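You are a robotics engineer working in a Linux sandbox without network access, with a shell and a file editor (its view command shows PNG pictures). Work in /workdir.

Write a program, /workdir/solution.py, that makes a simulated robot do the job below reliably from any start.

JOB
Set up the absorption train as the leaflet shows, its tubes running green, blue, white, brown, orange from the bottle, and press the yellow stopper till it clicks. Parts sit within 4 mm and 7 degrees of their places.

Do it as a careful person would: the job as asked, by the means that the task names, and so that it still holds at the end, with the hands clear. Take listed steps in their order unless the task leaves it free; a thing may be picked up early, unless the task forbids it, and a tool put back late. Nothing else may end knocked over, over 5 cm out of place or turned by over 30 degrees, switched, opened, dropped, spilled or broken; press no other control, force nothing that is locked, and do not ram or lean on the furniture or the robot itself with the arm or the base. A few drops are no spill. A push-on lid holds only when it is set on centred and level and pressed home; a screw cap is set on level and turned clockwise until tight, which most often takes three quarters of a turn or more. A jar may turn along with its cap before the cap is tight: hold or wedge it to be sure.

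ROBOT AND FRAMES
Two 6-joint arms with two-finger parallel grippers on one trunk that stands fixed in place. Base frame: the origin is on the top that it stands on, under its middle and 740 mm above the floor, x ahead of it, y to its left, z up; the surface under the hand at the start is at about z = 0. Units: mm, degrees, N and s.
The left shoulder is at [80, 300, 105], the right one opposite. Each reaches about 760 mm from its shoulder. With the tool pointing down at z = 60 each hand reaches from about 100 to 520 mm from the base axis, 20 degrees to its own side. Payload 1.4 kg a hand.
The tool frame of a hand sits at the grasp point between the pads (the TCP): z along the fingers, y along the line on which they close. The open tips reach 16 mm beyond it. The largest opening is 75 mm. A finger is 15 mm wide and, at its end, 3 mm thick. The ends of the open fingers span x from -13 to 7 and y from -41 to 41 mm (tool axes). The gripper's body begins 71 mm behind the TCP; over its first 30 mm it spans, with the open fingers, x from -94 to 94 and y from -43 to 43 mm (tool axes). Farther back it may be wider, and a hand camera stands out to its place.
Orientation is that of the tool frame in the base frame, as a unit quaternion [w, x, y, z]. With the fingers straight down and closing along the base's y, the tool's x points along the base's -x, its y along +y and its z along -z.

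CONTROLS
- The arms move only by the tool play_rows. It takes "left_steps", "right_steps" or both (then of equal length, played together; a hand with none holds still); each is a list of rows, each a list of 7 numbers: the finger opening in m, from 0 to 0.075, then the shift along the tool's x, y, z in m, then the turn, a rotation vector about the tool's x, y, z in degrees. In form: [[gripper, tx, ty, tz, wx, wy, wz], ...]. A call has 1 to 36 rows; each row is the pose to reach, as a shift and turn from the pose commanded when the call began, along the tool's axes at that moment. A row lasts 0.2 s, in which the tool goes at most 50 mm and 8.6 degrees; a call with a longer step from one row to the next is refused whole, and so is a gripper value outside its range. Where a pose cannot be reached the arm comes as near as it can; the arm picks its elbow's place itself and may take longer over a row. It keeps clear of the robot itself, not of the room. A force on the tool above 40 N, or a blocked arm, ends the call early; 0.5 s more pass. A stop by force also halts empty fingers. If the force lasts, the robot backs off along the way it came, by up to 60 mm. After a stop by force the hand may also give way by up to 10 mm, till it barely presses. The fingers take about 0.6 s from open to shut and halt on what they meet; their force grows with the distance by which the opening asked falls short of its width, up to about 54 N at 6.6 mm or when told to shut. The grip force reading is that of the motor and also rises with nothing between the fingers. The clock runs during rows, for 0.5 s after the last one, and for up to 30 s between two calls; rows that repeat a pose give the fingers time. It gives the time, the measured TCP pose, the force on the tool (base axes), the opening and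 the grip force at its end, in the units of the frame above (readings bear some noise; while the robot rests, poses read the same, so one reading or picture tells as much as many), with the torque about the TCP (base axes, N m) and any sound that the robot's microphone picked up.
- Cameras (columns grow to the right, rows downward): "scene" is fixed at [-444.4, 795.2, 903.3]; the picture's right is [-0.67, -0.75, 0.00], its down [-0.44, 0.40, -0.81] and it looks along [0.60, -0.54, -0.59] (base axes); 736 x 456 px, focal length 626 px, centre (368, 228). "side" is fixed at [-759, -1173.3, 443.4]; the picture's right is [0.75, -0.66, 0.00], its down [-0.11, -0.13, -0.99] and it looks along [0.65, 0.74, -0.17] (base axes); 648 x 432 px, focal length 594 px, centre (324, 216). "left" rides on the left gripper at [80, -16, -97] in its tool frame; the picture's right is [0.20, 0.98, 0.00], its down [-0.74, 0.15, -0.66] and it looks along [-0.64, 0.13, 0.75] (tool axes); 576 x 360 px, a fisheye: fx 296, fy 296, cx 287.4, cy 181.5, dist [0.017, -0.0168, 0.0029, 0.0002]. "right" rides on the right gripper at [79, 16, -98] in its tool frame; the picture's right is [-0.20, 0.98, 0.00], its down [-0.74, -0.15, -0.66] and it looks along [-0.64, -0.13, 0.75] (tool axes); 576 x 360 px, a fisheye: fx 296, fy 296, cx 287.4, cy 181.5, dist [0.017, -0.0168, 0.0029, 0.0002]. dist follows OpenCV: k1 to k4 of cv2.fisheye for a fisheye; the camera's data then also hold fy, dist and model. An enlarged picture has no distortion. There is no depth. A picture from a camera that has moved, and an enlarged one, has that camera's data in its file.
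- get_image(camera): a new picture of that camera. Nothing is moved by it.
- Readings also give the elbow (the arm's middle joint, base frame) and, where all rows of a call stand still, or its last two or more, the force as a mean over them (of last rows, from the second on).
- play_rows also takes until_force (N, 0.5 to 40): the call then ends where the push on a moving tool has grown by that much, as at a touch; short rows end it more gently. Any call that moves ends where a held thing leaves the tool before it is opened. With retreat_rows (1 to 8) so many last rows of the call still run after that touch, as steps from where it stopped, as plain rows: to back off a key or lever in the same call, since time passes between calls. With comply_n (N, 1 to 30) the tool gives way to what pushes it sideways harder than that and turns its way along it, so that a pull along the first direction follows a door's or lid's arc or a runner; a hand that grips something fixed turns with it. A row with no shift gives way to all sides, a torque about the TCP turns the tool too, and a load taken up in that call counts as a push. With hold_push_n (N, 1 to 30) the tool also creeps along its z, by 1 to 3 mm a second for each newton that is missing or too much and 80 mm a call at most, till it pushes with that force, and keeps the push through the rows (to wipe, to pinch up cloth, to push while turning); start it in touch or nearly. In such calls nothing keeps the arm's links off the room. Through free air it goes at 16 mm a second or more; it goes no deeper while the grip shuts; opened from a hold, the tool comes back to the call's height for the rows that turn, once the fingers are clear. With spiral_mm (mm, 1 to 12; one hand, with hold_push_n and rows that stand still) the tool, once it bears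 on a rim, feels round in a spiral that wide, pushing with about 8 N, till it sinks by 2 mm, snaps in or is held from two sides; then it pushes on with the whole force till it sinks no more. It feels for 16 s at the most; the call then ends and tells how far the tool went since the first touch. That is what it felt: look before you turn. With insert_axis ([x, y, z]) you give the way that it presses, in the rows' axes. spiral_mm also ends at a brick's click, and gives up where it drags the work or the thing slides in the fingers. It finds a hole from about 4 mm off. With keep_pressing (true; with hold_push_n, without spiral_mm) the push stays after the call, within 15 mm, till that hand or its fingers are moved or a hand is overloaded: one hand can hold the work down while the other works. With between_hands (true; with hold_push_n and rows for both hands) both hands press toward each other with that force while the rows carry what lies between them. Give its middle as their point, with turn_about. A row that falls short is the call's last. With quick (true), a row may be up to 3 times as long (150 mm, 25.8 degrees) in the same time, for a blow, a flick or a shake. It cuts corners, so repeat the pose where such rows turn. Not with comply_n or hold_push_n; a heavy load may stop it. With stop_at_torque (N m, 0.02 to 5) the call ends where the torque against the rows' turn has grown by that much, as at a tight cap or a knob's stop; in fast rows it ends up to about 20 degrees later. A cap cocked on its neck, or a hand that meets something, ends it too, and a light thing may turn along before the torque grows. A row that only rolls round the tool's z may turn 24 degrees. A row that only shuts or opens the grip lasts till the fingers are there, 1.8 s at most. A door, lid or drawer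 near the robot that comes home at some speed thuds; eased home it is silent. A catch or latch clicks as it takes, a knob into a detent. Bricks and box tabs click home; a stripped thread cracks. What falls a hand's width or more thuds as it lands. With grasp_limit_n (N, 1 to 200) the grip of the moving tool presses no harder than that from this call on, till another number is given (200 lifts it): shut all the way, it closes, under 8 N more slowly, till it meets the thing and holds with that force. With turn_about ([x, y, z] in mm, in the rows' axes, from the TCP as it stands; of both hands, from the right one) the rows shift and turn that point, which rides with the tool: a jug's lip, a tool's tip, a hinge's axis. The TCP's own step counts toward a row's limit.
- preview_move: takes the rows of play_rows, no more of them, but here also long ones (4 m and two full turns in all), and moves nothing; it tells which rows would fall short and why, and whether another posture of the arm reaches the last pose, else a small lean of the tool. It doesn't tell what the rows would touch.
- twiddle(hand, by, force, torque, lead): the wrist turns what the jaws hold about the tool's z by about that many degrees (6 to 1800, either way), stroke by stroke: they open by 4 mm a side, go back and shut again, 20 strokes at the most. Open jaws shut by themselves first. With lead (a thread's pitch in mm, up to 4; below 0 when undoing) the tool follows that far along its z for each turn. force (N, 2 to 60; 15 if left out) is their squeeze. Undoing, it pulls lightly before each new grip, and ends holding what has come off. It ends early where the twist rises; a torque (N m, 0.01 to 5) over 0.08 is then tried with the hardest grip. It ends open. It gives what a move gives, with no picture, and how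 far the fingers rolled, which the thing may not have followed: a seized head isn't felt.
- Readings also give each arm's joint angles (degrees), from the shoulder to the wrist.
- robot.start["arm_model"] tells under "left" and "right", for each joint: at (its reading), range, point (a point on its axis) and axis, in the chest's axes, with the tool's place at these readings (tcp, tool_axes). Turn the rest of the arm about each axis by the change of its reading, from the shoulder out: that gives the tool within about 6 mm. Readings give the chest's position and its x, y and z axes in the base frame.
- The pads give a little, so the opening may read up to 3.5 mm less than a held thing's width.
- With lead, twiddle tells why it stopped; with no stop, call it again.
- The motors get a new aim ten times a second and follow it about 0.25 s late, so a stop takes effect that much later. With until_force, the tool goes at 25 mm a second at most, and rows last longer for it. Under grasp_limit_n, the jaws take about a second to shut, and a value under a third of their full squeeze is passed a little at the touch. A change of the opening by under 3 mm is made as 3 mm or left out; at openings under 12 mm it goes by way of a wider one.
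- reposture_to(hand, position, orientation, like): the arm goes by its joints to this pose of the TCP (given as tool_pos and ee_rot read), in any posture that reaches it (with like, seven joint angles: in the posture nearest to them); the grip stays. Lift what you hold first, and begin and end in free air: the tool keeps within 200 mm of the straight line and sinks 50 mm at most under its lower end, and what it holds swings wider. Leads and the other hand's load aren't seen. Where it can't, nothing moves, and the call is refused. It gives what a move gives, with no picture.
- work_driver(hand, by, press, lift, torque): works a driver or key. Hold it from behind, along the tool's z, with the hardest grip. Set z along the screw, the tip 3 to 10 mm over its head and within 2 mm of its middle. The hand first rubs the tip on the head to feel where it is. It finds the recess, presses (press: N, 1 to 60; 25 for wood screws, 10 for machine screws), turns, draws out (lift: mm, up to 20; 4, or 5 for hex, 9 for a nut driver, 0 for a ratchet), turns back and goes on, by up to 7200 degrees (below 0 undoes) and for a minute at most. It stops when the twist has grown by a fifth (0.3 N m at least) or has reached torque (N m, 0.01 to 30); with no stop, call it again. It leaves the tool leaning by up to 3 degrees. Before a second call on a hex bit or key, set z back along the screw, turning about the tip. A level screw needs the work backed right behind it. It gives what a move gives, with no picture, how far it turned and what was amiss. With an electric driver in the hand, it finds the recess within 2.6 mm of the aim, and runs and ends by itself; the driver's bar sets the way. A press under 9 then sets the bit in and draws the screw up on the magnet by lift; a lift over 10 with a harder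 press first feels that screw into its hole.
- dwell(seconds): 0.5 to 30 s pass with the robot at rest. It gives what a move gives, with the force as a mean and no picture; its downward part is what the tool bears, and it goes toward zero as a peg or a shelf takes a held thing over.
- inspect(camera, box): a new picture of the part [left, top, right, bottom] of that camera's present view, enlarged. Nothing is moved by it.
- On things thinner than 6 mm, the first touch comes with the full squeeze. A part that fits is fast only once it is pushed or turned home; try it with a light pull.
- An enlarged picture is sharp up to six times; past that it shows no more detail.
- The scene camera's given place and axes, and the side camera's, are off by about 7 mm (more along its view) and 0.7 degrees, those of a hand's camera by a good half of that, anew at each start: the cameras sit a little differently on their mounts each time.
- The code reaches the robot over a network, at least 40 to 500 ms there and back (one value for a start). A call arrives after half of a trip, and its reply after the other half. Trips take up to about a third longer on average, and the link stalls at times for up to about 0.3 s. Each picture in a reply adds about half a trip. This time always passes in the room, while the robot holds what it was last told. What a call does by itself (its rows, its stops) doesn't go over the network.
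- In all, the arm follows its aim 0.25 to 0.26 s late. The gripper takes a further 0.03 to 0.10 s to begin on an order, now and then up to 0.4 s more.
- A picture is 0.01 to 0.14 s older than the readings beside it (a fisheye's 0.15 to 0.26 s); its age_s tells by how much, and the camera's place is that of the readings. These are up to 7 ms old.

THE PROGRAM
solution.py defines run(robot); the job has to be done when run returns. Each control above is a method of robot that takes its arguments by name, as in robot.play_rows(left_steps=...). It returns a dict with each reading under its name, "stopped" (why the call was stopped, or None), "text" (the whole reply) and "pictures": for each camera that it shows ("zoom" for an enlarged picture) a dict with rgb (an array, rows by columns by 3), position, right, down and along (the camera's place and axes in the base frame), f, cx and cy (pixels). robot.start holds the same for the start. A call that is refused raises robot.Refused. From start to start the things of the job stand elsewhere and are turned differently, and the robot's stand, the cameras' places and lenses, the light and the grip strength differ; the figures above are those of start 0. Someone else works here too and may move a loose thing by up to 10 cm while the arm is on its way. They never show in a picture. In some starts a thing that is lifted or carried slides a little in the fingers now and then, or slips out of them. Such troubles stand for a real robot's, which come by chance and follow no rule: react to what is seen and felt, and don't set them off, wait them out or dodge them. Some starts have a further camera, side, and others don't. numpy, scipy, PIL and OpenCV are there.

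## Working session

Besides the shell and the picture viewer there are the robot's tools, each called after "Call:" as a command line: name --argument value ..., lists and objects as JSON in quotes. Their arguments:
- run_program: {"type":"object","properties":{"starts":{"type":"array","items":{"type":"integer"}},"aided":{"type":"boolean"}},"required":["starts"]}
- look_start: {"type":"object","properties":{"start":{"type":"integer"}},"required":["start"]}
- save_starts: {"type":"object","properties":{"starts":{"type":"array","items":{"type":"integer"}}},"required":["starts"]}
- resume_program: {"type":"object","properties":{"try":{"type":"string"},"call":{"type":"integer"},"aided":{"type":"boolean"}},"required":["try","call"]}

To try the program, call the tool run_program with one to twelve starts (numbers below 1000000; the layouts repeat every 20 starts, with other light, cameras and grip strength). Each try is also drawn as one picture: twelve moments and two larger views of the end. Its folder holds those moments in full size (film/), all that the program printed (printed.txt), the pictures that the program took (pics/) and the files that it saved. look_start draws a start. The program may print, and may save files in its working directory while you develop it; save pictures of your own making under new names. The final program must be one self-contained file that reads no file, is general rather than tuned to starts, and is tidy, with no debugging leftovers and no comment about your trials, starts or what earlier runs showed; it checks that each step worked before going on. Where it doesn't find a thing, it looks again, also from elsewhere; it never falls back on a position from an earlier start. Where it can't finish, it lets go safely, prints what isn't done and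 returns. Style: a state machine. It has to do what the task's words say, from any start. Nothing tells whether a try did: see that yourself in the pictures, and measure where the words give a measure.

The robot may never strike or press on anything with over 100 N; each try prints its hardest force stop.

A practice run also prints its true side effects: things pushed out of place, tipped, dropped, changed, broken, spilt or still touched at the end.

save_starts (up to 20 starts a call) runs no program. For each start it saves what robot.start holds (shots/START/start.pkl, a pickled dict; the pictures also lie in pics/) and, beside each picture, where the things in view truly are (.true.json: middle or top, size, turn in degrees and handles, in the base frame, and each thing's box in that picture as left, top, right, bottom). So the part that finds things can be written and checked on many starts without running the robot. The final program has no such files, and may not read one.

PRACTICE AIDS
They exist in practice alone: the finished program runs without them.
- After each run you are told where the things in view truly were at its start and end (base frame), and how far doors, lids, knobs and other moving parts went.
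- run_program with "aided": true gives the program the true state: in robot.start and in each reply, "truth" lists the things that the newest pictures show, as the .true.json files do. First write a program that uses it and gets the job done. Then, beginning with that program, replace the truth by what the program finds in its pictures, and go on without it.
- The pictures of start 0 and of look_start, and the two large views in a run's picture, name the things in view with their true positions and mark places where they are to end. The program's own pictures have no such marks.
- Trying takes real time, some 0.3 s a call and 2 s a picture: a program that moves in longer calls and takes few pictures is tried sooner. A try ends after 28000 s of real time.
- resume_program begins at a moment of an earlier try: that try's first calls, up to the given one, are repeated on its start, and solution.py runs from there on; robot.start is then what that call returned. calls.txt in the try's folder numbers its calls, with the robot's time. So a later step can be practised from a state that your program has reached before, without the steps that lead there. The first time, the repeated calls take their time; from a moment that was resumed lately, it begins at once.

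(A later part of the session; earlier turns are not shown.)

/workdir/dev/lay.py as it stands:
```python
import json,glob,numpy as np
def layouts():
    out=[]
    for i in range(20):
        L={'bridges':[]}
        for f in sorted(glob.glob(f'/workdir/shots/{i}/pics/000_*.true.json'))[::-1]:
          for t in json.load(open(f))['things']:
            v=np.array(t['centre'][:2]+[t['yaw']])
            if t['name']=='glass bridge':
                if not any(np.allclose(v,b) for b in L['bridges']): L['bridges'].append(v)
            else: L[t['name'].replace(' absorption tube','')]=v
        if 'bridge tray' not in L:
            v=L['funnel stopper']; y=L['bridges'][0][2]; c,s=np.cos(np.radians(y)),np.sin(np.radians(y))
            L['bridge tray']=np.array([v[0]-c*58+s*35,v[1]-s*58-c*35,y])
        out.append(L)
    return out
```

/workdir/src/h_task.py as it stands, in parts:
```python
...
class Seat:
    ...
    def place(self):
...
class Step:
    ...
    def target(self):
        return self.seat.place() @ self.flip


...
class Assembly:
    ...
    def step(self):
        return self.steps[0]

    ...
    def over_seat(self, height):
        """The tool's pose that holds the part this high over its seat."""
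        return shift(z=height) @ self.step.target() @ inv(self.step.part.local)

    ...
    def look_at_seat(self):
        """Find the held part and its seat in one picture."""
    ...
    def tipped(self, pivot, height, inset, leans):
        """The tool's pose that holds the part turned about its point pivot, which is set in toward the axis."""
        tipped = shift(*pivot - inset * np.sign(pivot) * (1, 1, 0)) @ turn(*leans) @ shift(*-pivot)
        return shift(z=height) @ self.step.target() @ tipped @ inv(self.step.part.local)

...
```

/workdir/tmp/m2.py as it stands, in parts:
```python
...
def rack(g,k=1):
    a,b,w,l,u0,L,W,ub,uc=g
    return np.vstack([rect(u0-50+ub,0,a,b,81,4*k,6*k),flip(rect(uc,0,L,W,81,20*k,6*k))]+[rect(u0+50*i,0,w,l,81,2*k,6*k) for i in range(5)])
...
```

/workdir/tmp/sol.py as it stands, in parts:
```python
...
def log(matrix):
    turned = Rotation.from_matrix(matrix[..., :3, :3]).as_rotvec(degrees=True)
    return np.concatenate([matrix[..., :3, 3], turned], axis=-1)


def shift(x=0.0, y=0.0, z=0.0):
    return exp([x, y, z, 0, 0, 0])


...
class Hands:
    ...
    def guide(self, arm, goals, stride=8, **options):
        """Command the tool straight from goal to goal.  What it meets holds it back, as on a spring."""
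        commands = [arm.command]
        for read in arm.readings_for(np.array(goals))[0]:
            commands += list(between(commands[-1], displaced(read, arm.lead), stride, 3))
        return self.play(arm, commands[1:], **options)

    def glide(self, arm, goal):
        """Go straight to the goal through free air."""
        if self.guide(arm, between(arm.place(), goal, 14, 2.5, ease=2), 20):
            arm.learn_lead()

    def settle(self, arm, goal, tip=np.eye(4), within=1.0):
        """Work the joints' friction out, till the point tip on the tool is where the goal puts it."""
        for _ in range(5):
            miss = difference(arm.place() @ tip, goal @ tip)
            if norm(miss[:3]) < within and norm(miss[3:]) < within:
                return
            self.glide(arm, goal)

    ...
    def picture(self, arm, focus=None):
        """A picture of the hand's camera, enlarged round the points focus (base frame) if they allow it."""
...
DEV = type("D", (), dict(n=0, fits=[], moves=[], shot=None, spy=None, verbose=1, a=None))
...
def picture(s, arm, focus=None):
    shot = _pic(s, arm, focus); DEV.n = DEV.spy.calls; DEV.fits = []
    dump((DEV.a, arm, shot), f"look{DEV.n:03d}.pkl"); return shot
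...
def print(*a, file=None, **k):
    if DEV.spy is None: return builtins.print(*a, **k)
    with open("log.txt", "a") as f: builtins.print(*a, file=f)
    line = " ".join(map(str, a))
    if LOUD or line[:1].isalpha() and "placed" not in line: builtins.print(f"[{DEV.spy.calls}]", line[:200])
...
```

```bash
cd /workdir && cat dev/tail.py dev/load.py dev/m.py dev/events.py dev/dry.py dev/exp.py dev/build.py; head -150 runs/032_start8/log.txt | cut -c1-220
```

```text
# ---- development hooks
import pickle, time, os, io, traceback
np.set_printoptions(precision=1, suppress=True, linewidth=200)
SHARED = {n: v for n, v in list(globals().items()) if isinstance(v, Shape)}
SHARED.update({f"grip{n}{i}": g for n, s in list(SHARED.items()) for i, g in enumerate(GRIPS.get(s, []))})
class _P(pickle.Pickler):
    def persistent_id(s, o):
        if isinstance(o, Spy): return "robot"
        if isinstance(o, (Shape, Grip)):
            for n, v in SHARED.items():
                if v is o: return n
        if isinstance(o, State): return "state:" + o.name
        if isinstance(o, type) and globals().get(o.__name__) is o: return "class:" + o.__name__
    def reducer_override(s, o):
        if isinstance(o, Shot): return (Shot, (o.picture,))
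        return NotImplemented
class _U(pickle.Unpickler):
    robot = None
    def persistent_load(s, n):
        if n == "robot": return s.robot
        if n.startswith("state:"): return State[n[6:]]
        if n.startswith("class:"): return globals()[n[6:]]
        return SHARED[n]
def dump(o, name):
    with open(name, "wb") as f: _P(f).dump(o)
def undump(name, robot=None):
    u = _U(open(name, "rb")); u.robot = robot; return u.load()
class Spy:
    def __init__(s, robot): s.robot, s.start, s.Refused, s.calls, s.truth, s.time = robot, robot.start, robot.Refused, 0, {}, 0
    def __getattr__(s, n):
        f = getattr(s.robot, n)
        def call(**k):
            s.calls += 1
            r = f(**k); s.last = r; s.time = r.get("time", s.time)
            if r.get("truth"): s.truth = r["truth"]
            return r
        return call
DEV = type("D", (), dict(n=0, fits=[], moves=[], shot=None, spy=None, verbose=1, a=None))
_shot = Shot.__init__
def shot_init(s, p): _shot(s, p); s.picture = p
Shot.__init__ = shot_init
def draw(world, arm, shot, fits):
    im = shot.rgb.copy()
    for t, share, anywhere in fits:
        v = world.view(arm, t); E = world.edges(shot, t, v, world.screens(arm, t) if t in world.things else [], anywhere)
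        if len(E) == 0: continue
        u, n = shot.project(v, E); d, c = shot.edges_near(u, n, E[:, 6:], 2)
        for p, ok in zip(u, (c * np.exp(-d * d)).max(1)):
            cv2.circle(im, (int(p[0] * 16), int(p[1] * 16)), 10, (0, 255, 255) if ok > 0.4 else (255, 0, 255) if share else (255, 0, 0), -1, cv2.LINE_AA, 4)
    return np.ascontiguousarray(im[::-1, ::-1])
_pic = Hands.picture
def picture(s, arm, focus=None):
    shot = _pic(s, arm, focus); DEV.n = DEV.spy.calls; DEV.fits = []
    dump((DEV.a, arm, shot), f"look{DEV.n:03d}.pkl"); return shot
Hands.picture = picture
_loc = World.locate
def locate(s, arm, shot, thing, anywhere=False, **k):
    before = s.view(arm, thing); t = time.time(); r = _loc(s, arm, shot, thing, anywhere, **k)
    if DEV.spy is None: return r
    DEV.fits.append((thing, r, anywhere)); d = log(inv(before) @ s.view(arm, thing))
    print(f"    [{DEV.n}] {arm.name[0]} {thing.name} {r:.2f} d={d}" + (f" {time.time()-t:.0f}s" if time.time() - t > 1 else ""))
    im = draw(s, arm, shot, DEV.fits)
    cv2.putText(im, f"{DEV.n} " + " ".join(f"{t.name[:6]}:{r:.2f}" for t, r, _ in DEV.fits), (3, 14), 0, 0.45, (255, 255, 0), 1, cv2.LINE_AA)
    cv2.imwrite(f"o{DEV.n:03d}.jpg", im[..., ::-1], [1, 92]); return r
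World.locate = locate
_play = Hands.play
def play(s, arm, commands, **k):
    goal = commands[-1]; start = arm.read; r = _play(s, arm, commands, **k); last = DEV.spy.last
    DEV.moves.append((DEV.spy.calls, arm.name, goal, arm.read, arm.force, r))
    extra = {a: b for a, b in last.items() if not any(w in a for w in ("left", "right", "chest", "pictures", "text", "time", "truth", "so far")) and b}
    if extra: builtins.print(f"[{DEV.spy.calls}]", DEV.a.state.name, str(extra)[:150])
    if DEV.verbose or not r or extra:
        print(f"  ({DEV.spy.calls}) {arm.name[0]} n={len(commands)} at {arm.place()[:3, 3]} lag {difference(goal, arm.read)} F {arm.force} w {arm.width} g {last[arm.name + '_gripper_force']}", k or "", "" if r else "SHORT " + str([a for a in last if "reach" in a]), extra or "")
    return r
Hands.play = play
def wrap(name):
    f = getattr(Assembly, name)
    def g(s):
        if DEV.spy is None: return f(s)
        dump((s, DEV.spy.calls), f"state{DEV.spy.calls:03d}.pkl")
        print(f"== {name} {s.step.part.name if s.steps else ''} call {DEV.spy.calls} t={DEV.spy.time}")
        if STOP_AT and s.steps and STOP_AT(s, name): return State.DONE
        r = f(s)
        if name == "approach" and s.step.grip is not None:
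            z = (s.step.part.place() @ s.step.grasp)[:3, 2]; print(f"   grasp az {heading(z):.0f} tilt {angle(z, np.array([0, 0, -1])):.0f} point {s.step.grip.point}")
        return r
    setattr(Assembly, name, g)
for st in State:
    if st is not State.DONE: wrap(st.name.lower())
RESUME, STOP_AT, AFTER = None, None, None
import builtins
def print(*a, file=None, **k):
    if DEV.spy is None: return builtins.print(*a, **k)
    with open("log.txt", "a") as f: builtins.print(*a, file=f)
    line = " ".join(map(str, a))
    if LOUD or line[:1].isalpha() and "placed" not in line: builtins.print(f"[{DEV.spy.calls}]", line[:200])
LOUD = False
def trace(*a): print(' ', *[round(float(x), 1) if isinstance(x, float) else x for x in a])
def run(robot):
    DEV.spy = spy = Spy(robot)
    try:
        if RESUME:
            a, spy.calls = undump(RESUME, spy)
        else:
            a = Assembly(spy)
        DEV.a = a
        if "experiment" in globals(): experiment(a)
        else: a.run()
        if AFTER: AFTER(a)
    except Exception: builtins.print(traceback.format_exc()[-700:])
    pickle.dump(DEV.moves, open("moves.pkl", "wb"))
    print("real", time.process_time())
import sys,types,pickle,json,time,glob,os
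sys.path.insert(0,'/workdir/dev')
from build import source
open('/workdir/tmp/sol.py','w').write(source()+'\n\n'+open('/workdir/dev/tail.py').read())
sys.path.insert(0,'/workdir/tmp')
import sol
from sol import *
from PIL import Image
np.set_printoptions(precision=2,suppress=True,linewidth=200)
def overlay(world,arm,shot,things,scale=1,anywhere=False):
    im=cv2.resize(shot.rgb,None,fx=scale,fy=scale,interpolation=cv2.INTER_CUBIC)
    for t in things:
        v=world.view(arm,t); E=world.edges(shot,t,v,world.screens(arm,t) if t in world.things else [],anywhere)
        if len(E)==0: continue
        u,n=shot.project(v,E); d,c=shot.edges_near(u,n,E[:,6:],2)
        for p,ok in zip(u,(c*np.exp(-d*d)).max(1)):
            p=(p+.5)*scale-.5; cv2.circle(im,(int(p[0]*16),int(p[1]*16)),10,(0,255,255) if ok>0.4 else (255,0,255),-1,cv2.LINE_AA,4)
    return np.ascontiguousarray(im[::-1,::-1])
def sheet(ims,cols,out='/workdir/tmp/a.png'):
    w=max(i.shape[1] for i in ims); h=max(i.shape[0] for i in ims)
    W=np.zeros((h*((len(ims)+cols-1)//cols),w*cols,3),np.uint8)
    for k,i in enumerate(ims): W[(k//cols)*h:(k//cols)*h+i.shape[0],(k%cols)*w:(k%cols)*w+i.shape[1]]=i
    Image.fromarray(W).save(out)

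def rundir(r): r=str(r); return glob.glob('/workdir/runs/%03d_start%s'%(int(r.split('.')[0]),r.split('.')[1] if '.' in r else '*'))[0]
def getlook(run,n): return sol.undump(f'{rundir(run)}/look{n:03d}.pkl')
def getstate(run,n): return sol.undump(f'{rundir(run)}/state{n:03d}.pkl')[0]
def named(a,name): return [t for t in a.world.things if t.name.startswith(name)]
def fitshape(cases,make,p,steps,rounds=3,doubt=np.diag([2,2,2,1.5,1.5,1.5])**2):
    """cases: (world,arm,shot,thing); coordinate descent on shape parameters"""
    views=[w.view(a,t) for w,a,sh,t in cases]; scr=[w.screens(a,t) for w,a,sh,t in cases]
    def merit(p,keep=False):
        S=make(**p); tot=[]
        for k,(w,a,sh,t) in enumerate(cases):
            t.shape=S; at=lambda v:w.edges(sh,t,v,scr[k])
            st,_,share,n=sh.polish(lambda s:views[k]@exp(s),doubt,np.zeros(6),at); tot.append(share)
            if keep: views[k]=views[k]@exp(st)
        return np.mean(tot)
    best=merit(p,True); steps=dict(steps)
    for r in range(rounds):
        for k,s in steps.items():
            c=[(merit({**p,k:p[k]+s*m}),m) for m in(-3,-2,-1,1,2,3)]
            v,m=max(c)
            if v>best: p[k]=round(p[k]+s*m,2); best=merit(p,True)
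        steps={k:s*.6 for k,s in steps.items()}; print(round(best,3),p)
    S=make(**p); ims=[]
    for k,(w,a,sh,t) in enumerate(cases):
        t.shape=S; t.local=t.local@inv(w.view(a,t))@views[k]; ims.append(overlay(w,a,sh,[t]))
    return ims
import sys,glob,cv2,numpy as np
# usage: m.py run cols scale n n n ...   (overlays; p123 = raw picture; f3 = film)
R=lambda r:glob.glob('/workdir/runs/%03d_start%s'%(int(r.split('.')[0]),r.split('.')[1] if '.' in r else '*'))[0]; run=R(sys.argv[1]); cols=int(sys.argv[2]); sc=float(sys.argv[3]); ims=[]
for n in sys.argv[4:]:
    if ':' in n: run=R(n.split(':')[0]); n=n.split(':')[1]
    if n[0]=='f': im=cv2.imread(sorted(glob.glob(run+'/film/*.*g'))[int(n[1:])])
    else: im=cv2.imread(f'{run}/o{int(n):03d}.jpg')
    ims.append(cv2.resize(im,None,fx=sc,fy=sc,interpolation=cv2.INTER_AREA if sc<1 else cv2.INTER_CUBIC))
w=max(i.shape[1] for i in ims); rows=[]
for k in range(0,len(ims),cols):
    r=ims[k:k+cols]; W=np.zeros((max(i.shape[0] for i in r),w*cols,3),np.uint8)
    for j,i in enumerate(r): W[:i.shape[0],j*w:j*w+i.shape[1]]=i
    rows.append(W)
cv2.imwrite('/workdir/tmp/a.png',np.vstack(rows))
import sys,re,glob,numpy as np
for r in sys.argv[1:]:
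  for d in sorted(glob.glob(f'/workdir/runs/{int(r):03d}_*')):
    state=part=''; out=[]
    for l in open(d+'/log.txt'):
        m=re.match(r'== (\w+) (.*) call',l)
        if m: state,part=m.groups()
        m=re.match(r'\s+\[(\d+)\] [lr] (.*) ([\d.]+) d=\[(.*)\]',l)
        if m and m[2]==part and state in('lift','carry','insert'):
            v=np.array(m[4].split(),float)
            if np.abs(v).max()>4.5 or float(m[3])<0.55: out.append(f'{m[1]} {state} {part} {m[3]} {v}')
        if 'left the tool' in l: out.append(state+' '+part+' '+l[:90].strip())
    print(d[-12:],*out,sep='\n    ')
import sys; sys.path.insert(0,'/workdir/dev')
from load import *
from lay import layouts
LAY=layouts()
class FakeRobot:
    Refused=Exception
    def __init__(s,i): s.start=pickle.load(open(f'/workdir/shots/{i}/start.pkl','rb'))
def make(i):
    """an Assembly whose survey is taken from the truth, without moving"""
    a=Assembly(Spy(FakeRobot(i))); L=LAY[i]
    P=lambda v,z=0: shift(v[0],v[1],z)@turn(z=v[2])
    def seek(arm,t,*_):
        if t.shape is RACK: t.local=P(L['absorption rack'])
        if t.shape is TRAY: t.local=P(L['bridge tray'])
        if t.shape is STAND: t.local=P(L['orange'])
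    a.seek=seek; a.view_of=lambda *k: None; a.world.locate=lambda *k: True; a.park=lambda arm: None; a.hands.play=lambda *k,**kw: True
    def nt(tubes):
        for n,t in zip(['white','green','orange','brown','blue'][::-1],tubes): t.name=n+' tube'
        return [named(a,c)[0] for c in ORDER]
    a.name_tubes=nt
    import io,contextlib
    with contextlib.redirect_stdout(io.StringIO()): sol.dump=lambda *k:None; a.survey()
    return a
def desc(part,g,seat):
    if g is None: return 'NONE'
    z=(part.place()@g.tool)[:3,2]; z2=(seat@g.flip@g.tool)[:3,2]
    return f"{g.arm.name[0]}{heading(z):4.0f}>{heading(z2):3.0f} t{angle(z,np.array([0,0,-1])):2.0f} c{g.cost:2.0f}"
if __name__=='__main__':
  for i in map(int,sys.argv[1:]) if len(sys.argv)>1 else range(20):
    a=make(i); out=[]
    for st in a.steps:
        if st.part.shape in (FUNNEL,STOPPER,BOTTLE) or st.part.name in('green tube','orange tube'):
            g=choose_grasp(a.world,st.part,st.lift,st.seat,a.arm,st.pressing); a.arm=g.arm if g else a.arm
            out.append(st.part.name[:1]+':'+desc(st.part,g,st.seat.place()))
        a.world.put(st.part,st.seat.holder,st.seat.local,np.ones(6))
    print(f'{i:2d}',' | '.join(out),flush=True)
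RESUME='/workdir/runs/027_start8/state000.pkl'
def experiment(a):
    a0,arm,shot=undump('/workdir/runs/027_start8/look016.pkl',DEV.spy); H=a0.hands; DEV.a=a0
    goal=shift(*arm.chain.foot) @ turn(z=35) @ shift(270, 0, 250) @ pointing(0, 40)
    P=between(arm.command,arm.readings_for(goal[None])[0][0],32,7)
    steps=log(inv(arm.command)@P)/(1000,1000,1000,1,1,1)
    r=H.robot.preview_move(left_steps=np.c_[np.full(len(P),0.075),steps].tolist()); builtins.print(r['text'])
    for k in range(6):
      for s in (1,-1):
        d=np.zeros(6); d[k]=s*(25 if k<3 else 8)
        steps=log(inv(arm.command)@displaced(arm.command,d))/(1000,1000,1000,1,1,1)
        builtins.print(d,H.robot.preview_move(left_steps=[np.r_[0.075,steps].tolist()])['text'][:110])
    builtins.print(arm.read,arm.chain.forward(arm.angles[None])[1],(arm.read@arm.lens)[:3,3])
import sys,glob
def source(): return ''.join(open(f).read() for f in sorted(glob.glob('/workdir/src/*.py')))
if __name__=='__main__':
    s=source()
    for extra in sys.argv[1:]: s+='\n\n'+(open(f'/workdir/dev/{extra}.py').read() if extra.isidentifier() else extra+'\n')
    open('/workdir/solution.py','w').write(s)
== survey  call 0 t=0
  (1) l n=5 at [398.3 296.2 204.7] lag [ 0.5 -0.1 -0.3 -0.2  0.3 -0. ] F [1.1 0.1 0.9] w 75.0 g 0.1   
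  (2) r n=8 at [ 249.9 -485.4  204.4] lag [-0.5  0.8 -0.6  0.5 -0.1  0.2] F [ 1.  -0.6  0.1] w 75.0 g 0.1   
  (3) l n=8 at [249.9 269.2 195.7] lag [ 2.9 -0.2  1.1  0.  -0.2 -0.4] F [1.2 0.3 0.7] w 75.0 g 0.0   
  (4) l n=1 at [249.9 269.2 195.6] lag [ 2.9 -0.2  1.   0.  -0.2 -0.4] F [0.2 0.6 0.4] w 75.0 g 0.0   
    [5] l fingers 0.93 d=[-0.9 -1.3 -0.   0.1  0.  -0.1]
    [5] l tube stand 0.49 d=[107.4 -48.4  -5.   -2.2   0.1   0.1]
  (6) l n=8 at [294.1 135.7 195.3] lag [ 0.  -0.4 -0.2 -0.2  0.2 -0.2] F [-1.3  1.8 -0.6] w 75.0 g 0.0   
  (7) l n=1 at [294.1 135.8 195.2] lag [ 0.  -0.3 -0.2 -0.2  0.2 -0.2] F [-0.6  0.5 -1.2] w 75.0 g 0.0   
    [8] l fingers 0.87 d=[ 0.   0.  -0.1  0.1  0.   0. ]
    [8] l tube stand 0.77 d=[ 0.8 -4.6 -2.3  0.1 -0.4 -0.1]
  (9) l n=7 at [234.2 247.7 196.3] lag [ 1.4  0.4  0.8  0.2 -0.1  0.1] F [ 0.4 -0.3 -0.5] w 75.0 g 0.1   
  (10) l n=1 at [234.2 247.7 196.3] lag [ 1.4  0.4  0.8  0.2 -0.1  0.1] F [-0.5 -0.6 -0.1] w 75.0 g 0.0   
    [11] l fingers 0.95 d=[ 0.  0.  0.  0.  0. -0.]
    [11] l bottle 0.74 d=[-4.8 -3.   0.2 -0.2 -0.2 -2.9]
  (12) l n=8 at [339.5 327.2 196.8] lag [-0.5 -1.1  0.1 -0.3  0.  -0.4] F [-0.8  0.1 -0.7] w 75.0 g 0.1   
  (13) l n=1 at [339.5 327.2 196.8] lag [-0.5 -1.1  0.1 -0.3  0.  -0.4] F [-1.2 -1.1 -0.2] w 75.0 g 0.1   
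    [14] l fingers 0.95 d=[ 0.  0. -0.  0.  0.  0.]
    [14] l bottle 0.70 d=[-2.  -2.6  0.8 -0.3 -0.   0.2]
  (15) l n=7 at [307.8 209.1 187.2] lag [ 0.9  0.1  1.  -0.4  0.2  0. ] F [-0.1 -0.1  0.5] w 75.0 g 0.2   
  (16) l n=1 at [307.7 209.1 187.2] lag [ 0.8  0.1  1.  -0.4  0.2  0. ] F [ 0.9 -0.1  0.5] w 75.0 g 0.1   
    [17] l fingers 0.93 d=[ 0.  0. -0.  0.  0. -0.]
    [17] l tube stand 0.79 d=[ 1.7  0.3 -0.5 -0.1 -0.4 -0.1]
    [17] l tube 0.63 d=[-0.1 -0.1 -0.1 -1.4  0.5 -0.4]
    [17] l tube 0.48 d=[-0.3 -0.5 -0.1 -1.5  0.5  0.2]
    [17] l tube 0.68 d=[-0.2  0.3 -0.2  1.   0.3  0. ]
    [17] l tube 0.76 d=[-0.7 -0.2 -0.1 -0.4  1.7 -0.5]
    [17] l tube 0.88 d=[ 0.6 -0.6  0.5 -1.9 -0.6  0.2]
  [(17, array([57., 63., 79.])), (21, array([101.,  98.,  92.])), (38, array([109.5,  78.5,  58. ])), (10, array([60., 80., 65.])), (0, [])]
  (18) l n=14 at [241.  284.  190.4] lag [ 0.5  0.1 -0.1 -0.1  0.   0. ] F [-1.   0.5 -1.3] w 75.0 g 0.0   
  (19) l n=1 at [240.9 284.5 190.4] lag [ 0.4  0.6 -0.1 -0.   0.   0.3] F [ 0.1 -1.5  0.5] w 75.0 g 0.1   
    [20] l fingers 0.89 d=[ 0.  0. -0.  0. -0.  0.]
    [20] l tube stand 0.70 d=[ 2.   1.1  0.7  0.1 -0.3 -0. ]
    [20] l tube 0.64 d=[ 0.4  0.3 -0.1  0.1 -0.4 -0. ]
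    [20] l tube 0.64 d=[ 0.5  0.1 -0.1  0.1 -0.2  0.3]
    [20] l tube 0.73 d=[ 0.7  0.   0.   0.1 -0.2 -0.2]
    [20] l tube 0.64 d=[ 0.1  0.1  0.2  0.2  0.2 -0.2]
    [20] l tube 0.73 d=[ 0.   0.  -0.1  0.  -0.1 -0. ]
  [(122, array([59.5, 69. , 91.5])), (116, array([81., 68., 60.])), (103, array([150., 104.,  61.])), (87, array([153., 163., 157.])), (89, array([142., 143., 133.]))]
  order (4, 0, 3, 1, 2) 3.8 4.1
  (21) l n=11 at [263.7 371.8 191.1] lag [ 0.1  0.6 -0.3  0.3  0.1  0. ] F [ 0.  -0.3 -0.3] w 75.0 g 0.1   
  (22) l n=1 at [263.7 371.8 191.1] lag [ 0.1  0.6 -0.3  0.3  0.1  0. ] F [-0.8 -0.9 -1.6] w 75.0 g 0.0   
    [23] l fingers 0.96 d=[ 0.  0. -0.  0.  0.  0.]
    [23] l tube stand 0.73 d=[ 0.6 -1.2  0.2  0.2  0.2  0. ]
    [23] l tube 0.68 d=[-0.5  0.6  0.5 -0.2  0.1 -0.1]
    [23] l tube 0.71 d=[-0.3  1.   0.   0.2  0.1 -0.2]
    [23] l tube 0.73 d=[-0.   0.3 -0.  -0.  -0.   0.1]
    [23] l tube 0.58 d=[-0.   0.5 -0.2  0.1 -0.  -0. ]
    [23] l tube 0.52 d=[-0.1  0.3 -0.2  0.   0.   0. ]
  [(175, array([61., 71., 98.])), (202, array([80., 68., 59.])), (176, array([138.,  92.,  58.])), (143, array([ 68., 107.,  80.])), (175, array([135., 134., 125.]))]
  order (3, 0, 4, 1, 2) 1.4 5.8
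  (24) l n=14 at [169.7  46.8 195.7] lag [-0.3  0.8  0.9 -0.5  0.  -0.5] F [ 0.   0.6 -0.8] w 75.0 g 0.0   
  (25) l n=1 at [169.7  46.8 195.7] lag [-0.3  0.8  0.9 -0.5  0.  -0.5] F [-0.3  1.2 -1.3] w 75.0 g 0.0   
    [26] l fingers 0.96 d=[-0. -0. -0.  0.  0. -0.]
    [26] l rack 0.72 d=[ -5.5 -47.2   2.2  -0.4  -0.8   4.7]
  (27) l n=19 at [281.6  73.9 191.3] lag [ 0.2  0.3  1.1 -0.1 -0.3  0. ] F [-0.2  0.4 -0.9] w 75.0 g 0.1   
  (28) l n=1 at [281.6  73.9 191.3] lag [ 0.2  0.3  1.1 -0.1 -0.3  0. ] F [-0.8 -0.6 -0.1] w 75.0 g 0.1   
    [29] l fingers 0.88 d=[ 0.  0. -0.  0.  0.  0.]
    [29] l rack 0.89 d=[ 0.5 -1.4 -0.4 -0.7 -0.2  0. ]
  (30) l n=31 at [281.5 453.1 248.6] lag [ 0.  -1.4  0.2 -0.   0.1 -0.3] F [0.5 0.1 0.7] w 75.0 g 0.0   
  (31) r n=13 at [ 245.6 -190.1  194.9] lag [-1.1  0.4 -1.3  0.1  0.2 -0.1] F [-0.5 -1.1 -2.1] w 75.0 g 0.1   
  (32) r n=1 at [ 245.6 -190.1  194.9] lag [-1.1  0.4 -1.3  0.1  0.2 -0.1] F [-0.5  0.2 -0.7] w 75.0 g 0.1   
    [33] r fingers 0.96 d=[-1.9  3.4 -0.4 -0.  -0.1  0. ]
    [33] r tray 0.81 d=[  8.7 -31.8   0.6  -1.4  -0.9  -3.2]
  (34) r n=14 at [ 186.3 -465.6  185.2] lag [-0.8  1.7 -1.2  0.1 -0.2 -0. ] F [-0.4  0.8 -0.7] w 75.0 g 0.0   
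  (35) r n=1 at [ 186.3 -465.6  185.3] lag [-0.8  1.7 -1.1  0.1 -0.2 -0. ] F [-0.3  1.5  0.4] w 75.0 g 0.1   
    [36] r fingers 0.96 d=[-0. -0.  0.  0. -0.  0.]
    [36] r tray 0.85 d=[ 7.  -4.5  0.4  0.6 -1.1  0.1]
  (37) r n=20 at [154.2 -66.1 186.3] lag [-1.2 -1.5 -1.  -0.4  0.3 -0.1] F [-0.1 -0.6  0.4] w 75.0 g 0.0   
  (38) r n=1 at [154.2 -66.1 186.3] lag [-1.2 -1.5 -1.  -0.4  0.3 -0.1] F [ 0.7 -0.7  0. ] w 75.0 g 0.1   
    [39] r fingers 0.88 d=[-0.   0.   0.1  0.  -0.   0. ]
    [39] r rack 0.83 d=[-1.1 -9.4  2.1 -0.   0.9 -0.8]
  (40) r n=17 at [178.2  68.4 206. ] lag [ 1.3 -0.3  0.5  0.5 -0.2 -0.2] F [-0.6 -0.9 -0.5] w 75.0 g 0.0   
  (41) r n=1 at [178.3  68.4 206. ] lag [ 1.4 -0.3  0.5  0.5 -0.2 -0.2] F [ 0.4 -1.1 -1.2] w 75.0 g 0.1   
    [42] r fingers 0.95 d=[-0.  0. -0.  0. -0.  0.]
    [42] r rack 0.77 d=[ 1.1 -0.1 -2.7 -0.2 -0.5 -0.2]
  (43) r n=20 at [ 280.4 -453.9  249.1] lag [-0.5  0.6 -0.8  0.3  0.2 -0.1] F [-0.6  0.2 -0.7] w 75.0 g 0.1   
== approach bottle call 43 t=83.4
  (44) l n=25 at [188.9 290.7 140.5] lag [ 1.3 -1.8 -1.2 -0.4 -0.6  0.2] F [-0.3  0.8  0.4] w 75.0 g 0.0   
  (45) l n=1 at [188.9 290.7 140.5] lag [ 1.3 -1.8 -1.2 -0.4 -0.6  0.2] F [-0.4  0.9  0.2] w 75.0 g 0.1   
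    [46] l tube stand 0.91 d=[ 2.1  1.6 -1.5  0.3 -0.2 -0. ]
    [46] l bottle 0.80 d=[-0.2 -1.4  1.6 -0.   0.2  0.1]
   grasp az -90 tilt 8 point [ 0.  0. 86.]
== grasp bottle call 46 t=91.1
  (47) l n=4 at [184.8 292.  122.4] lag [-1.2 -0.3  1.9 -0.4  0.4  0.1] F [0.6 1.7 0.6] w 75.0 g 0.1   
  (48) l n=3 at [187.3 291.5 120.6] lag [-0.2 -0.1  1.6 -0.3  0.3 -0.1] F [2.3 0.6 2.3] w 75.0 g 0.0   
  (49) l n=5 at [186.5 290.1  89.6] lag [-0.9 -0.9  1.1 -0.4  0.4 -0.2] F [ 1.7 -0.6  0.2] w 75.0 g 0.1   
  (50) l n=1 at [186.4 290.2  89.6] lag [-1.  -0.8  1.1 -0.4  0.4 -0.2] F [ 0.  -0.4  0.2] w 75.0 g 0.0   
    [51] l bottle 0.74 d=[ 0.1  1.   0.8  0.  -0.1 -0. ]
    [51] l fingers 0.00 d=[-0.  0.  0.  0.  0.  0.]
  (52) l n=3 at [186.2 291.   88.8] lag [-1.5 -0.8  0.1 -0.2  0.5  0.1] F [-1.  -0.9  0.1] w 75.0 g 0.0   
  (53) l n=3 at [186.3 290.5  88.8] lag [-1.4 -1.2  0.1 -0.3  0.4 -0.2] F [0.4 0.4 0.1] w 61.6 g 48.5 {'grasp_limit_n': 50}  
== lift bottle call 53 t=101.1
  (54) l n=4 at [186.4 290.3 107.1] lag [-1.2 -1.  -1.3 -0.2  0.3  0. ] F [-0.4  1.3 -2. ] w 61.6 g 48.8   
  (55) l n=1 at [186.5 290.2 107. ] lag [-1.1 -1.1 -1.4 -0.2  0.3  0. ] F [-0.6  0.  -2. ] w 61.6 g 48.7   
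    [56] l bottle 0.69 d=[-0.5 -0.7  0.1 -0.1  0.   0.2]
== carry bottle call 56 t=103.6
  (57) l n=9 at [206.5 137.  180.3] lag [-0.4 -0.5 -1.4 -0.2  0.4  0.1] F [-0.1 -0.3 -1.4] w 61.6 g 48.9   
  (58) l n=1 at [206.3 136.7 180.3] lag [-0.7 -0.8 -1.4 -0.2  0.4 -0.1] F [-0.9  1.5 -2.1] w 61.6 g 47.9   
    [59] l rack 0.77 d=[ 0.4 -2.6 -0.6 -0.2 -0.1 -0.2]
    [59] l bottle 0.54 d=[-0.1 -0.  -0.   0.1  0.   0.1]
== insert bottle call 59 t=108.4
  (60) l n=6 at [206.4  94.8 177.4] lag [-2.1  2.1 -1.2  0.   0.6 -0.3] F [-0.5  0.5 -2.6] w 61.6 g 48.5   
  (61) l n=1 at [206.4  94.8 177.4] lag [-2.1  2.1 -1.2  0.   0.6 -0.3] F [-0.5 -0.1 -2.2] w 61.6 g 48.8   
    [62] l rack 0.78 d=[-0.  -0.2  0.5 -0.1 -0.1 -0. ]
    [62] l bottle 0.59 d=[-0.   0.1 -0.   0.1  0.   0.1]
  (63) l n=5 at [204.5  85.4 173.3] lag [-1.  -0.3 -1.3 -0.1  0.6 -0.3] F [-0.2  0.1 -0.6] w 61.6 g 48.2   
  (64) l n=3 at [204.7  85.9 173.5] lag [-0.5 -0.8 -1.2 -0.3  0.7 -0.3] F [ 0.2 -0.7 -0.5] w 61.6 g 48.7   
  (65) l n=3 at [204.7  85.8 173.5] lag [-0.  -1.5 -1.2 -0.4  0.8 -0.4] F [-0.4  0.7 -2. ] w 61.6 g 48.4   
  (66) l n=3 at [203.7  86.5 173.1] lag [-0.4 -1.5 -1.6 -0.2  0.5 -0.1] F [ 0.  -0.5 -0.9] w 61.6 g 48.7   
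  (67) l n=1 at [203.7  86.5 173.1] lag [-0.4 -1.5 -1.6 -0.2  0.5 -0.1] F [ 1.1  0.2 -0.4] w 61.6 g 48.1   
    [68] l rack 0.84 d=[-0.6  0.6  0.5  0.   0.  -0. ]
    [68] l bottle 0.59 d=[-0.  0. -0.  0.  0.  0.]
  (69) l n=3 at [204.6  86.4 173.2] lag [-0.1 -1.7 -1.8 -0.1  0.4 -0. ] F [ 1.4 -2.8  1.2] w 61.6 g 48.5   
  (70) l n=15 at [200.4  87.6 167. ] lag [ 0.8  4.9 12.4  0.1 -1.  -0.1] F [-0.2 -1.5 10.3] w 61.6 g 48.8   
  tipped 65.9
  righted 65.9
insert: the bottle doesn't go in
== retry bottle call 70 t=125.2
  (71) l n=3 at [200.6  89.3 181. ] lag [ 0.   0.1 -0.8 -0.   0.3 -0.1] F [-0.2  1.8 -2. ] w 61.6 g 48.6   
== carry bottle call 71 t=126.6
  (72) l n=5 at [206.8 136.1 180. ] lag [ 0.1 -1.3 -1.9  0.   0.2  0.2] F [-1.   0.5 -2.9] w 61.6 g 48.3   
  (73) l n=1 at [206.9 135.9 180. ] lag [ 0.2 -1.4 -1.9  0.1  0.   0.2] F [ 0.1 -0.7 -1.4] w 61.6 g 48.2   
    [74] l rack 0.78 d=[ 0.3 -0.6 -0.7 -0.  -0.1  0. ]
    [74] l bottle 0.54 d=[-0.  -0.1  0.  -0.  -0.  -0. ]
== insert bottle call 74 t=129.2
  (75) l n=6 at [206.6  94.6 178.7] lag [-1.7  1.7 -0.4  0.2  0.7  0. ] F [ 0.4 -0.3 -1.3] w 61.6 g 48.5   
  (76) l n=1 at [206.6  94.7 178.7] lag [-1.7  1.8 -0.4  0.2  0.7  0. ] F [ 0.1  0.6 -1.8] w 61.6 g 48.7   
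    [77] l rack 0.80 d=[ 0.1 -1.   0.5 -0.2 -0.1 -0.1]
    [77] l bottle 0.57 d=[-0.   0.1 -0.   0.   0.   0.1]
  (78) l n=5 at [204.   85.7 172.2] lag [-1.4  0.1 -2.1 -0.   0.7  0.1] F [-0.1  1.6 -2.4] w 61.6 g 48.5   
  (79) l n=3 at [204.4  85.8 173. ] lag [-1.3 -0.2 -2.1 -0.2  0.7  0.2] F [-0.9  0.1 -1.8] w 61.6 g 48.4   
  (80) l n=3 at [204.4  85.8 173. ] lag [-1.4 -0.6 -2.5 -0.4  0.8  0.2] F [-0.6  0.9 -1.9] w 61.6 g 49.0   
  (81) l n=3 at [205.2  85.4 173.7] lag [-0.6 -1.3 -2.1 -0.1  0.6  0. ] F [-0.1  0.8 -2.7] w 61.6 g 48.7   
  (82) l n=3 at [204.8  85.3 173.7] lag [-0.5 -2.  -1.9 -0.1  0.6  0. ] F [-0.1  1.6 -3.1] w 61.6 g 48.1   
  (83) l n=1 at [205.2  85.3 173.7] lag [-0.1 -2.  -1.9 -0.   0.5 -0. ] F [ 0.4  0.9 -2.1] w 61.6 g 48.3   
    [84] l rack 0.82 d=[-0.8  0.3  0.1  0.1  0.1 -0.1]
    [84] l bottle 0.59 d=[ 0. -0.  0.  0. -0.  0.]
  (85) l n=3 at [204.8  85.3 173.6] lag [-0.5 -2.5 -1.9 -0.   0.6 -0. ] F [ 1.3 -1.5 -0.4] w 61.6 g 48.5   
  (86) l n=16 at [201.2  87.7 167. ] lag [ 1.   4.9 12.1  0.2 -0.9 -0.2] F [-0.2 -1.4 10.3] w 61.6 g 48.6   
  tipped 65.9
  righted 65.9
insert: the bottle doesn't go in
== retry bottle call 86 t=147.7
  (87) l n=3 at [202.   89.4 180. ] lag [ 0.2 -0.5 -2.1 -0.2  0.1 -0.1] F [-0.8  1.2 -2.4] w 61.6 g 48.4   
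== carry bottle call 87 t=149.0
  (88) l n=5 at [208.3 136.7 181.8] lag [ 1.5 -1.2 -1.1  0.4 -0.  -0.1] F [-0.4 -0.4 -0.6] w 61.6 g 48.5   
  (89) l n=1 at [208.2 136.7 181.8] lag [ 1.4 -1.2 -1.1  0.4  0.1 -0.2] F [ 0.8 -1.  -2.1] w 61.6 g 48.1   
    [90] l rack 0.78 d=[ 0.6 -0.4 -0.2 -0.1 -0.1  0.1]
    [90] l bottle 0.58 d=[-0.4 -0.2  0.  -0.1  0.2 -0.2]
```

```bash
cd /workdir && python3 dev/m.py 32.8 3 1.0 56 59 62 68 84 f3 && grep -E "tipped|righted|n=1[3-9] " runs/032_start8/log.txt | tail -26 | cut -c1-200; python3 dev/events.py 32; python3 dev/dry.py
```

```text
  (34) r n=14 at [ 186.3 -465.6  185.2] lag [-0.8  1.7 -1.2  0.1 -0.2 -0. ] F [-0.4  0.8 -0.7] w 75.0 g 0.0   
  (40) r n=17 at [178.2  68.4 206. ] lag [ 1.3 -0.3  0.5  0.5 -0.2 -0.2] F [-0.6 -0.9 -0.5] w 75.0 g 0.0   
  (70) l n=15 at [200.4  87.6 167. ] lag [ 0.8  4.9 12.4  0.1 -1.  -0.1] F [-0.2 -1.5 10.3] w 61.6 g 48.8   
  tipped 65.9
  righted 65.9
  (86) l n=16 at [201.2  87.7 167. ] lag [ 1.   4.9 12.1  0.2 -0.9 -0.2] F [-0.2 -1.4 10.3] w 61.6 g 48.6   
  tipped 65.9
  righted 65.9
  (105) l n=16 at [200.   87.8 167.4] lag [ 0.9  5.5 13.7  0.1 -1.2 -0.4] F [ 0.5 -2.2 10.6] w 61.6 g 48.6   
  tipped 66.3
  righted 66.3
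  (118) l n=15 at [201.9  84.1 166.6] lag [ 0.7  4.9 12.2  0.3 -0.8  0.1] F [ 0.  -1.9 10.5] w 61.6 g 47.9   
  tipped 65.6
  righted 65.6
  (133) l n=16 at [200.4  87.9 167.2] lag [ 1.6  5.3 13.2  0.3 -1.5 -0.2] F [ 0.3 -1.4  9.9] w 61.6 g 48.5   
  tipped 66.2
  righted 66.2
  (147) l n=15 at [201.1  86.4 166.9] lag [ 0.8  4.4 12.6 -0.4 -0.9  0. ] F [-0.5 -1.4 10.4] w 61.6 g 49.0   
  tipped 65.8
  righted 65.8
  (163) l n=15 at [201.6  84.5 166.9] lag [ 0.6  4.  10.9 -0.  -1.  -0.2] F [ 0.9 -4.1  9.6] w 61.6 g 48.9   
  tipped 65.9
  righted 65.9
  (176) l n=15 at [200.3  85.5 167. ] lag [ 0.4  4.6 12.6  0.2 -1.2 -0.2] F [ 1.1 -2.   9.8] w 61.6 g 48.1   
  tipped 66.0
  righted 66.0
/032_start10
    93 insert green tube 0.63 [-38.7 -28.5  -9.8 -14.1  19.2   1.6]
    102 insert green tube 0.75 [-17.2 -13.8  -0.2  -5.6   7.    0.9]
/032_start12
    lift blue tube (115) l n=7 at [379.6 532.1 174.7] lag [  0.7   0.4 -10.4   0.1  -0.3   0. ] F [ 0.4 -0.
    178 insert white tube 0.65 [-21.5 -19.7   1.6  -9.7  10.8   1.2]
    237 lift orange tube 0.82 [-10.4 -19.8  -9.5 -11.4   5.9  -1.6]
/032_start13
/032_start14
/032_start15
    51 lift bottle 0.81 [  1.2  -0.9 -14.    0.5  -0.2  -0.4]
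    86 carry green tube 0.84 [-6.4 -4.1 -4.2 -1.9  3.1  0.9]
    389 lift guard tube 0.54 [ 0.5 -0.5  0.  -1.1 -0.6 -0.7]
/032_start16
s/032_start5
s/032_start8
    59 carry bottle 0.54 [-0.1 -0.  -0.   0.1  0.   0.1]
    74 carry bottle 0.54 [-0.  -0.1  0.  -0.  -0.  -0. ]
 0 b:l   2> -2 t13 c-7 | g:l -50>-54 t25 c 2 | o:l -43>-47 t25 c 2 | f:l -75>-77 t50 c 9 | s:r  60> 58 t55 c 8 | s:l  -9> -9 t33 c16
 1 b:l   1> -4 t13 c-7 | g:l -52>-56 t25 c 2 | o:l -44>-49 t25 c 2 | f:l -43>-49 t45 c 9 | s:r  62> 56 t55 c 8 | s:l -34>-34 t33 c16
 2 b:l  -3> -2 t13 c-7 | g:l  -3> -2 t25 c 2 | o:l -40>-39 t25 c 2 | f:r  68> 66 t45 c 9 | s:r  60> 58 t53 c 6 | s:l -39>-39 t35 c17
 3 b:l  -4> -3 t13 c-7 | g:l  -4> -3 t25 c 2 | o:l -34>-33 t25 c 2 | f:l -75>-78 t45 c 8 | s:l -60>-63 t53 c 6 | s:l -18>-18 t38 c16
 4 b:l   2>  0 t13 c-7 | g:l -50>-52 t25 c 2 | o:l -43>-45 t25 c 2 | f:r  60> 60 t40 c 6 | s:r  60> 60 t48 c 5 | s:l -60>-60 t45 c18
 5 b:l   0> -2 t10 c-6 | g:l -60>-62 t25 c 2 | o:l -45>-47 t30 c 3 | f:r  53> 50 t35 c 6 | s:r  60> 58 t43 c 5 | s:l -54>-54 t38 c17
 6 b:l   2> -4 t13 c-7 | g:l   2> -4 t25 c 2 | o:l -28>-34 t25 c 2 | f:l -60>-64 t35 c 4 | s:l -45>-49 t43 c 5 | s:l  18> 18 t50 c16
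 7 b:l  -2> -6 t13 c-7 | g:l  -2> -6 t25 c 2 | o:l -24>-29 t25 c 2 | f:l -37>-43 t30 c 3 | s:l -22>-29 t40 c 5 | s:l  32> 32 t50 c16
 8 b:l -88>-86 t10 c 1 | g:l -66>-64 t25 c 2 | o:l -58>-56 t30 c 7 | f:r  45> 49 t30 c 5 | s:r  60> 64 t35 c 4 | s:r  72> 72 t35 c17
 9 b:l   0> -1 t10 c-7 | g:l   0> -1 t25 c 2 | o:l -22>-24 t25 c 2 | f:l -54>-54 t35 c 4 | s:l -39>-38 t40 c 5 | s:l -16>-16 t35 c15
10 b:l   3>  4 t13 c-7 | g:l -50>-49 t25 c 2 | o:l -50>-49 t25 c 3 | f:r  60> 64 t45 c10 | s:r  60> 64 t53 c 6 | s:l -41>-41 t35 c16
11 b:l   0>  4 t15 c-7 | g:l   0>  4 t30 c 3 | o:l -22>-19 t25 c 2 | f:l -37>-33 t30 c 3 | s:l -22>-19 t40 c 5 | s:l -33>-33 t60 c17
12 b:l   1>  0 t10 c-7 | g:l   1>  0 t25 c 2 | o:l -29>-30 t25 c 2 | f:l -68>-68 t40 c 4 | s:l -52>-52 t48 c 5 | s:l -22>-22 t35 c15
13 b:l   0>  2 t13 c-7 | g:l -52>-50 t25 c 2 | o:l -37>-35 t30 c 3 | f:r  68> 70 t45 c 9 | s:r  60> 62 t50 c 6 | s:l -35>-35 t33 c16
14 b:l   3> -2 t13 c-7 | g:l -50>-54 t25 c 2 | o:l -42>-47 t25 c 2 | f:l -75>-77 t50 c10 | s:r  60> 58 t55 c 8 | s:l -25>-25 t33 c16
15 b:l   2>  6 t13 c-7 | g:l -50>-46 t25 c 2 | o:l -43>-39 t25 c 3 | f:r  68> 74 t45 c10 | s:r  60> 66 t53 c 6 | s:l -39>-39 t35 c16
16 b:l  -1> -2 t10 c-7 | g:l  -1> -2 t25 c 2 | o:l -24>-24 t25 c 2 | f:l -45>-47 t35 c 4 | s:l -30>-32 t40 c 5 | s:l  13> 13 t38 c16
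17 b:l  -3>  4 t 8 c-5 | g:l -55>-49 t25 c 2 | o:l -48>-41 t30 c 3 | f:r  53> 56 t35 c 6 | s:r  60> 64 t40 c 5 | s:l -33>-33 t35 c17
18 b:l   0>  0 t13 c-7 | g:l -52>-52 t25 c 2 | o:l -45>-45 t25 c 2 | f:r  68> 68 t45 c 9 | s:r  60> 60 t53 c 6 | s:l  -7> -7 t35 c16
19 b:l  -1>  1 t13 c-7 | g:l  -1>  1 t25 c 2 | o:l -38>-36 t25 c 2 | f:l -36>-36 t45 c 7 | s:l -59>-59 t53 c 6 | s:l -14>-14 t35 c15
```

View /workdir/tmp/a.png

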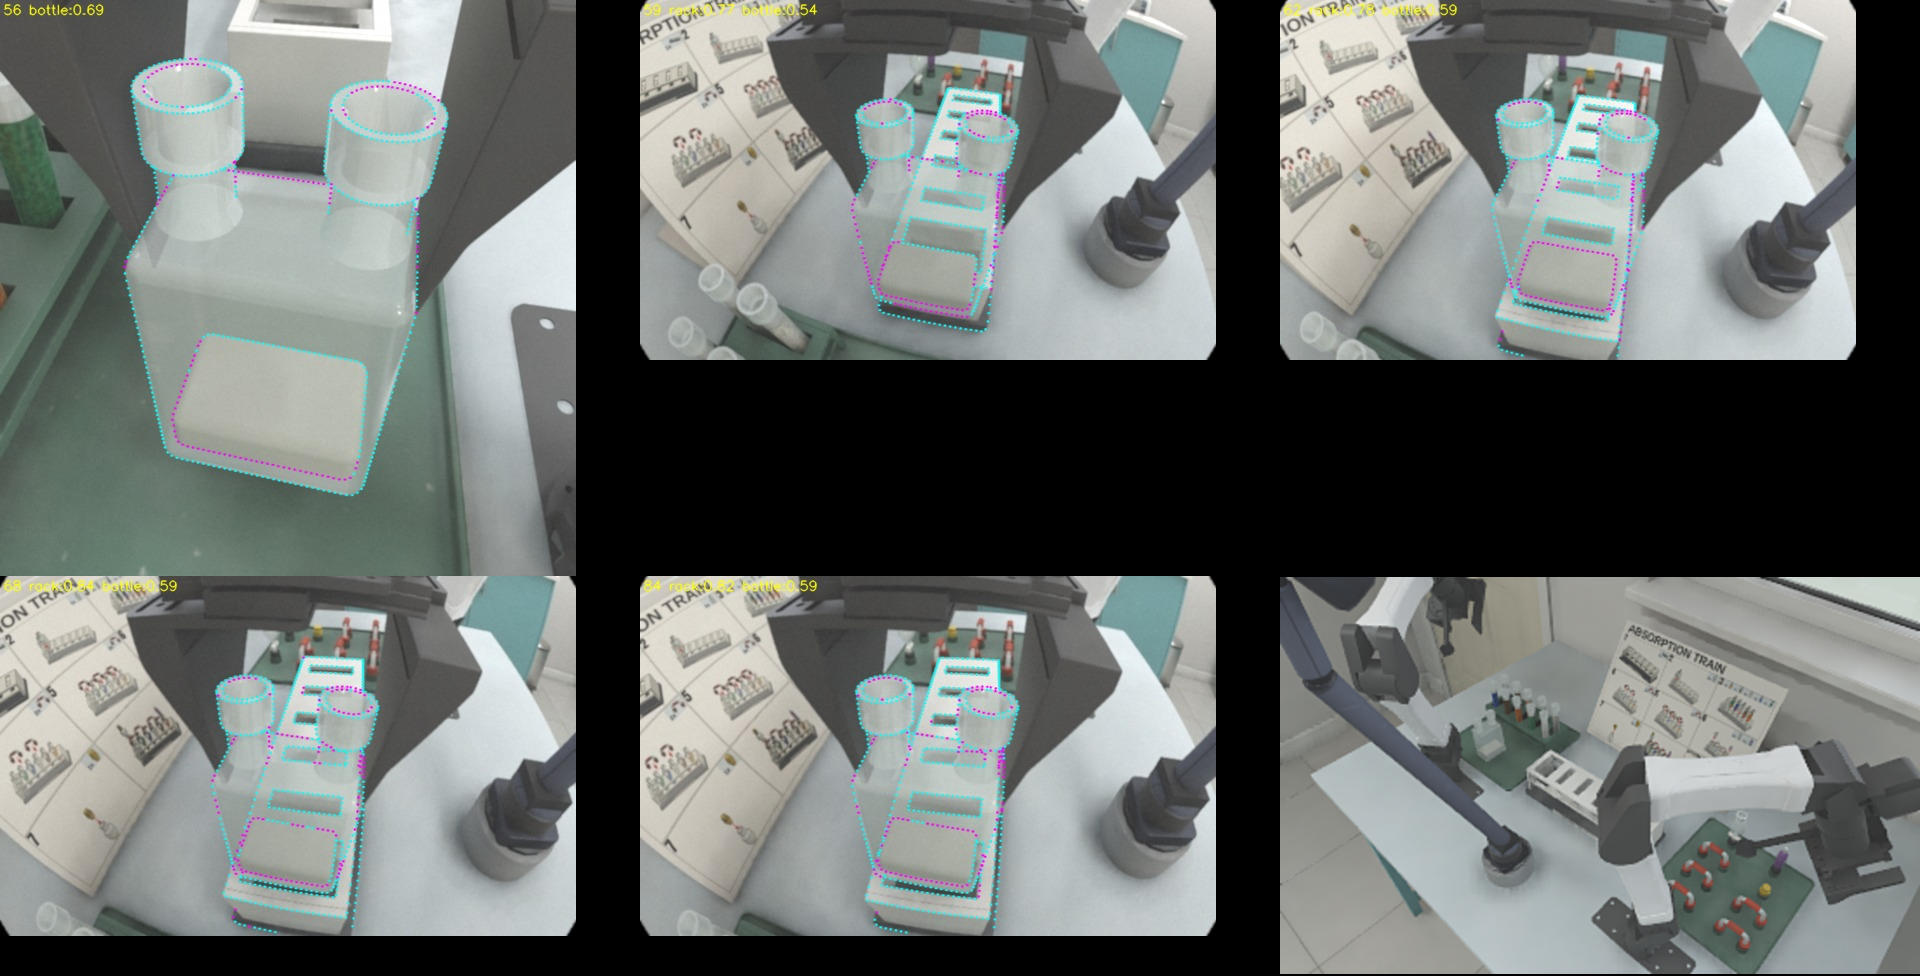

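```bash
cd /workdir && ls runs/032_start8 | grep -v -E "^(o|look)[0-9]" | tr '\n' ' '; cat > dev/exp.py <<'E'
RESUME='/workdir/runs/032_start8/state059.pkl'
def cmp(a,tag):
    a.hands.picture(a.arm)
    T={t['name']:t for t in DEV.spy.truth} if isinstance(DEV.spy.truth,list) else DEV.spy.truth
    out=[]
    for k,t in T.items():
        if 'bottle' in k or 'rack' in k: out.append((k,{x:y for x,y in t.items() if x not in('box','name')}))
    b=a.step.part.place()@shift(z=60); r=a.rack.place()
    builtins.print(tag,out,'\n  est bottle',b[:3,3],log(b)[3:],'rack',r[:3,3],log(r)[3:],'rel',log(inv(a.step.target())@a.step.part.place()))
def experiment(a):
    arm=a.arm; step=a.step; H=a.hands
    H.glide(arm, a.over_seat(step.seat.depth + 12)); a.look_at_seat()
    tip,top=step.part.local,step.seat.depth; corner=np.array([20.,-31,0])
    c=lambda depth,inset,lean:a.tipped(corner,top-depth,inset,(lean,lean,0))
    H.settle(arm,c(-4,2.8,5),tip); a.look_at_seat(); H.settle(arm,c(-4,2.8,5),tip)
    cmp(a,'over')
    for p in [c(6,2.8,5),c(7,-4,5),c(16,-4,4)]:
        H.guide(arm,[p],2); cmp(a,'step')
E
python3 dev/build.py tail exp
```

```text
calls.txt film film.png log.txt moves.pkl pics printed.txt solution.py state000.pkl state043.pkl state046.pkl state053.pkl state056.pkl state059.pkl state070.pkl state071.pkl state074.pkl state086.pkl state087.pkl state090.pkl state105.pkl state106.pkl state109.pkl state118.pkl state119.pkl state122.pkl state133.pkl state134.pkl state137.pkl state147.pkl state148.pkl state151.pkl state163.pkl state164.pkl state167.pkl state176.pkl 
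```

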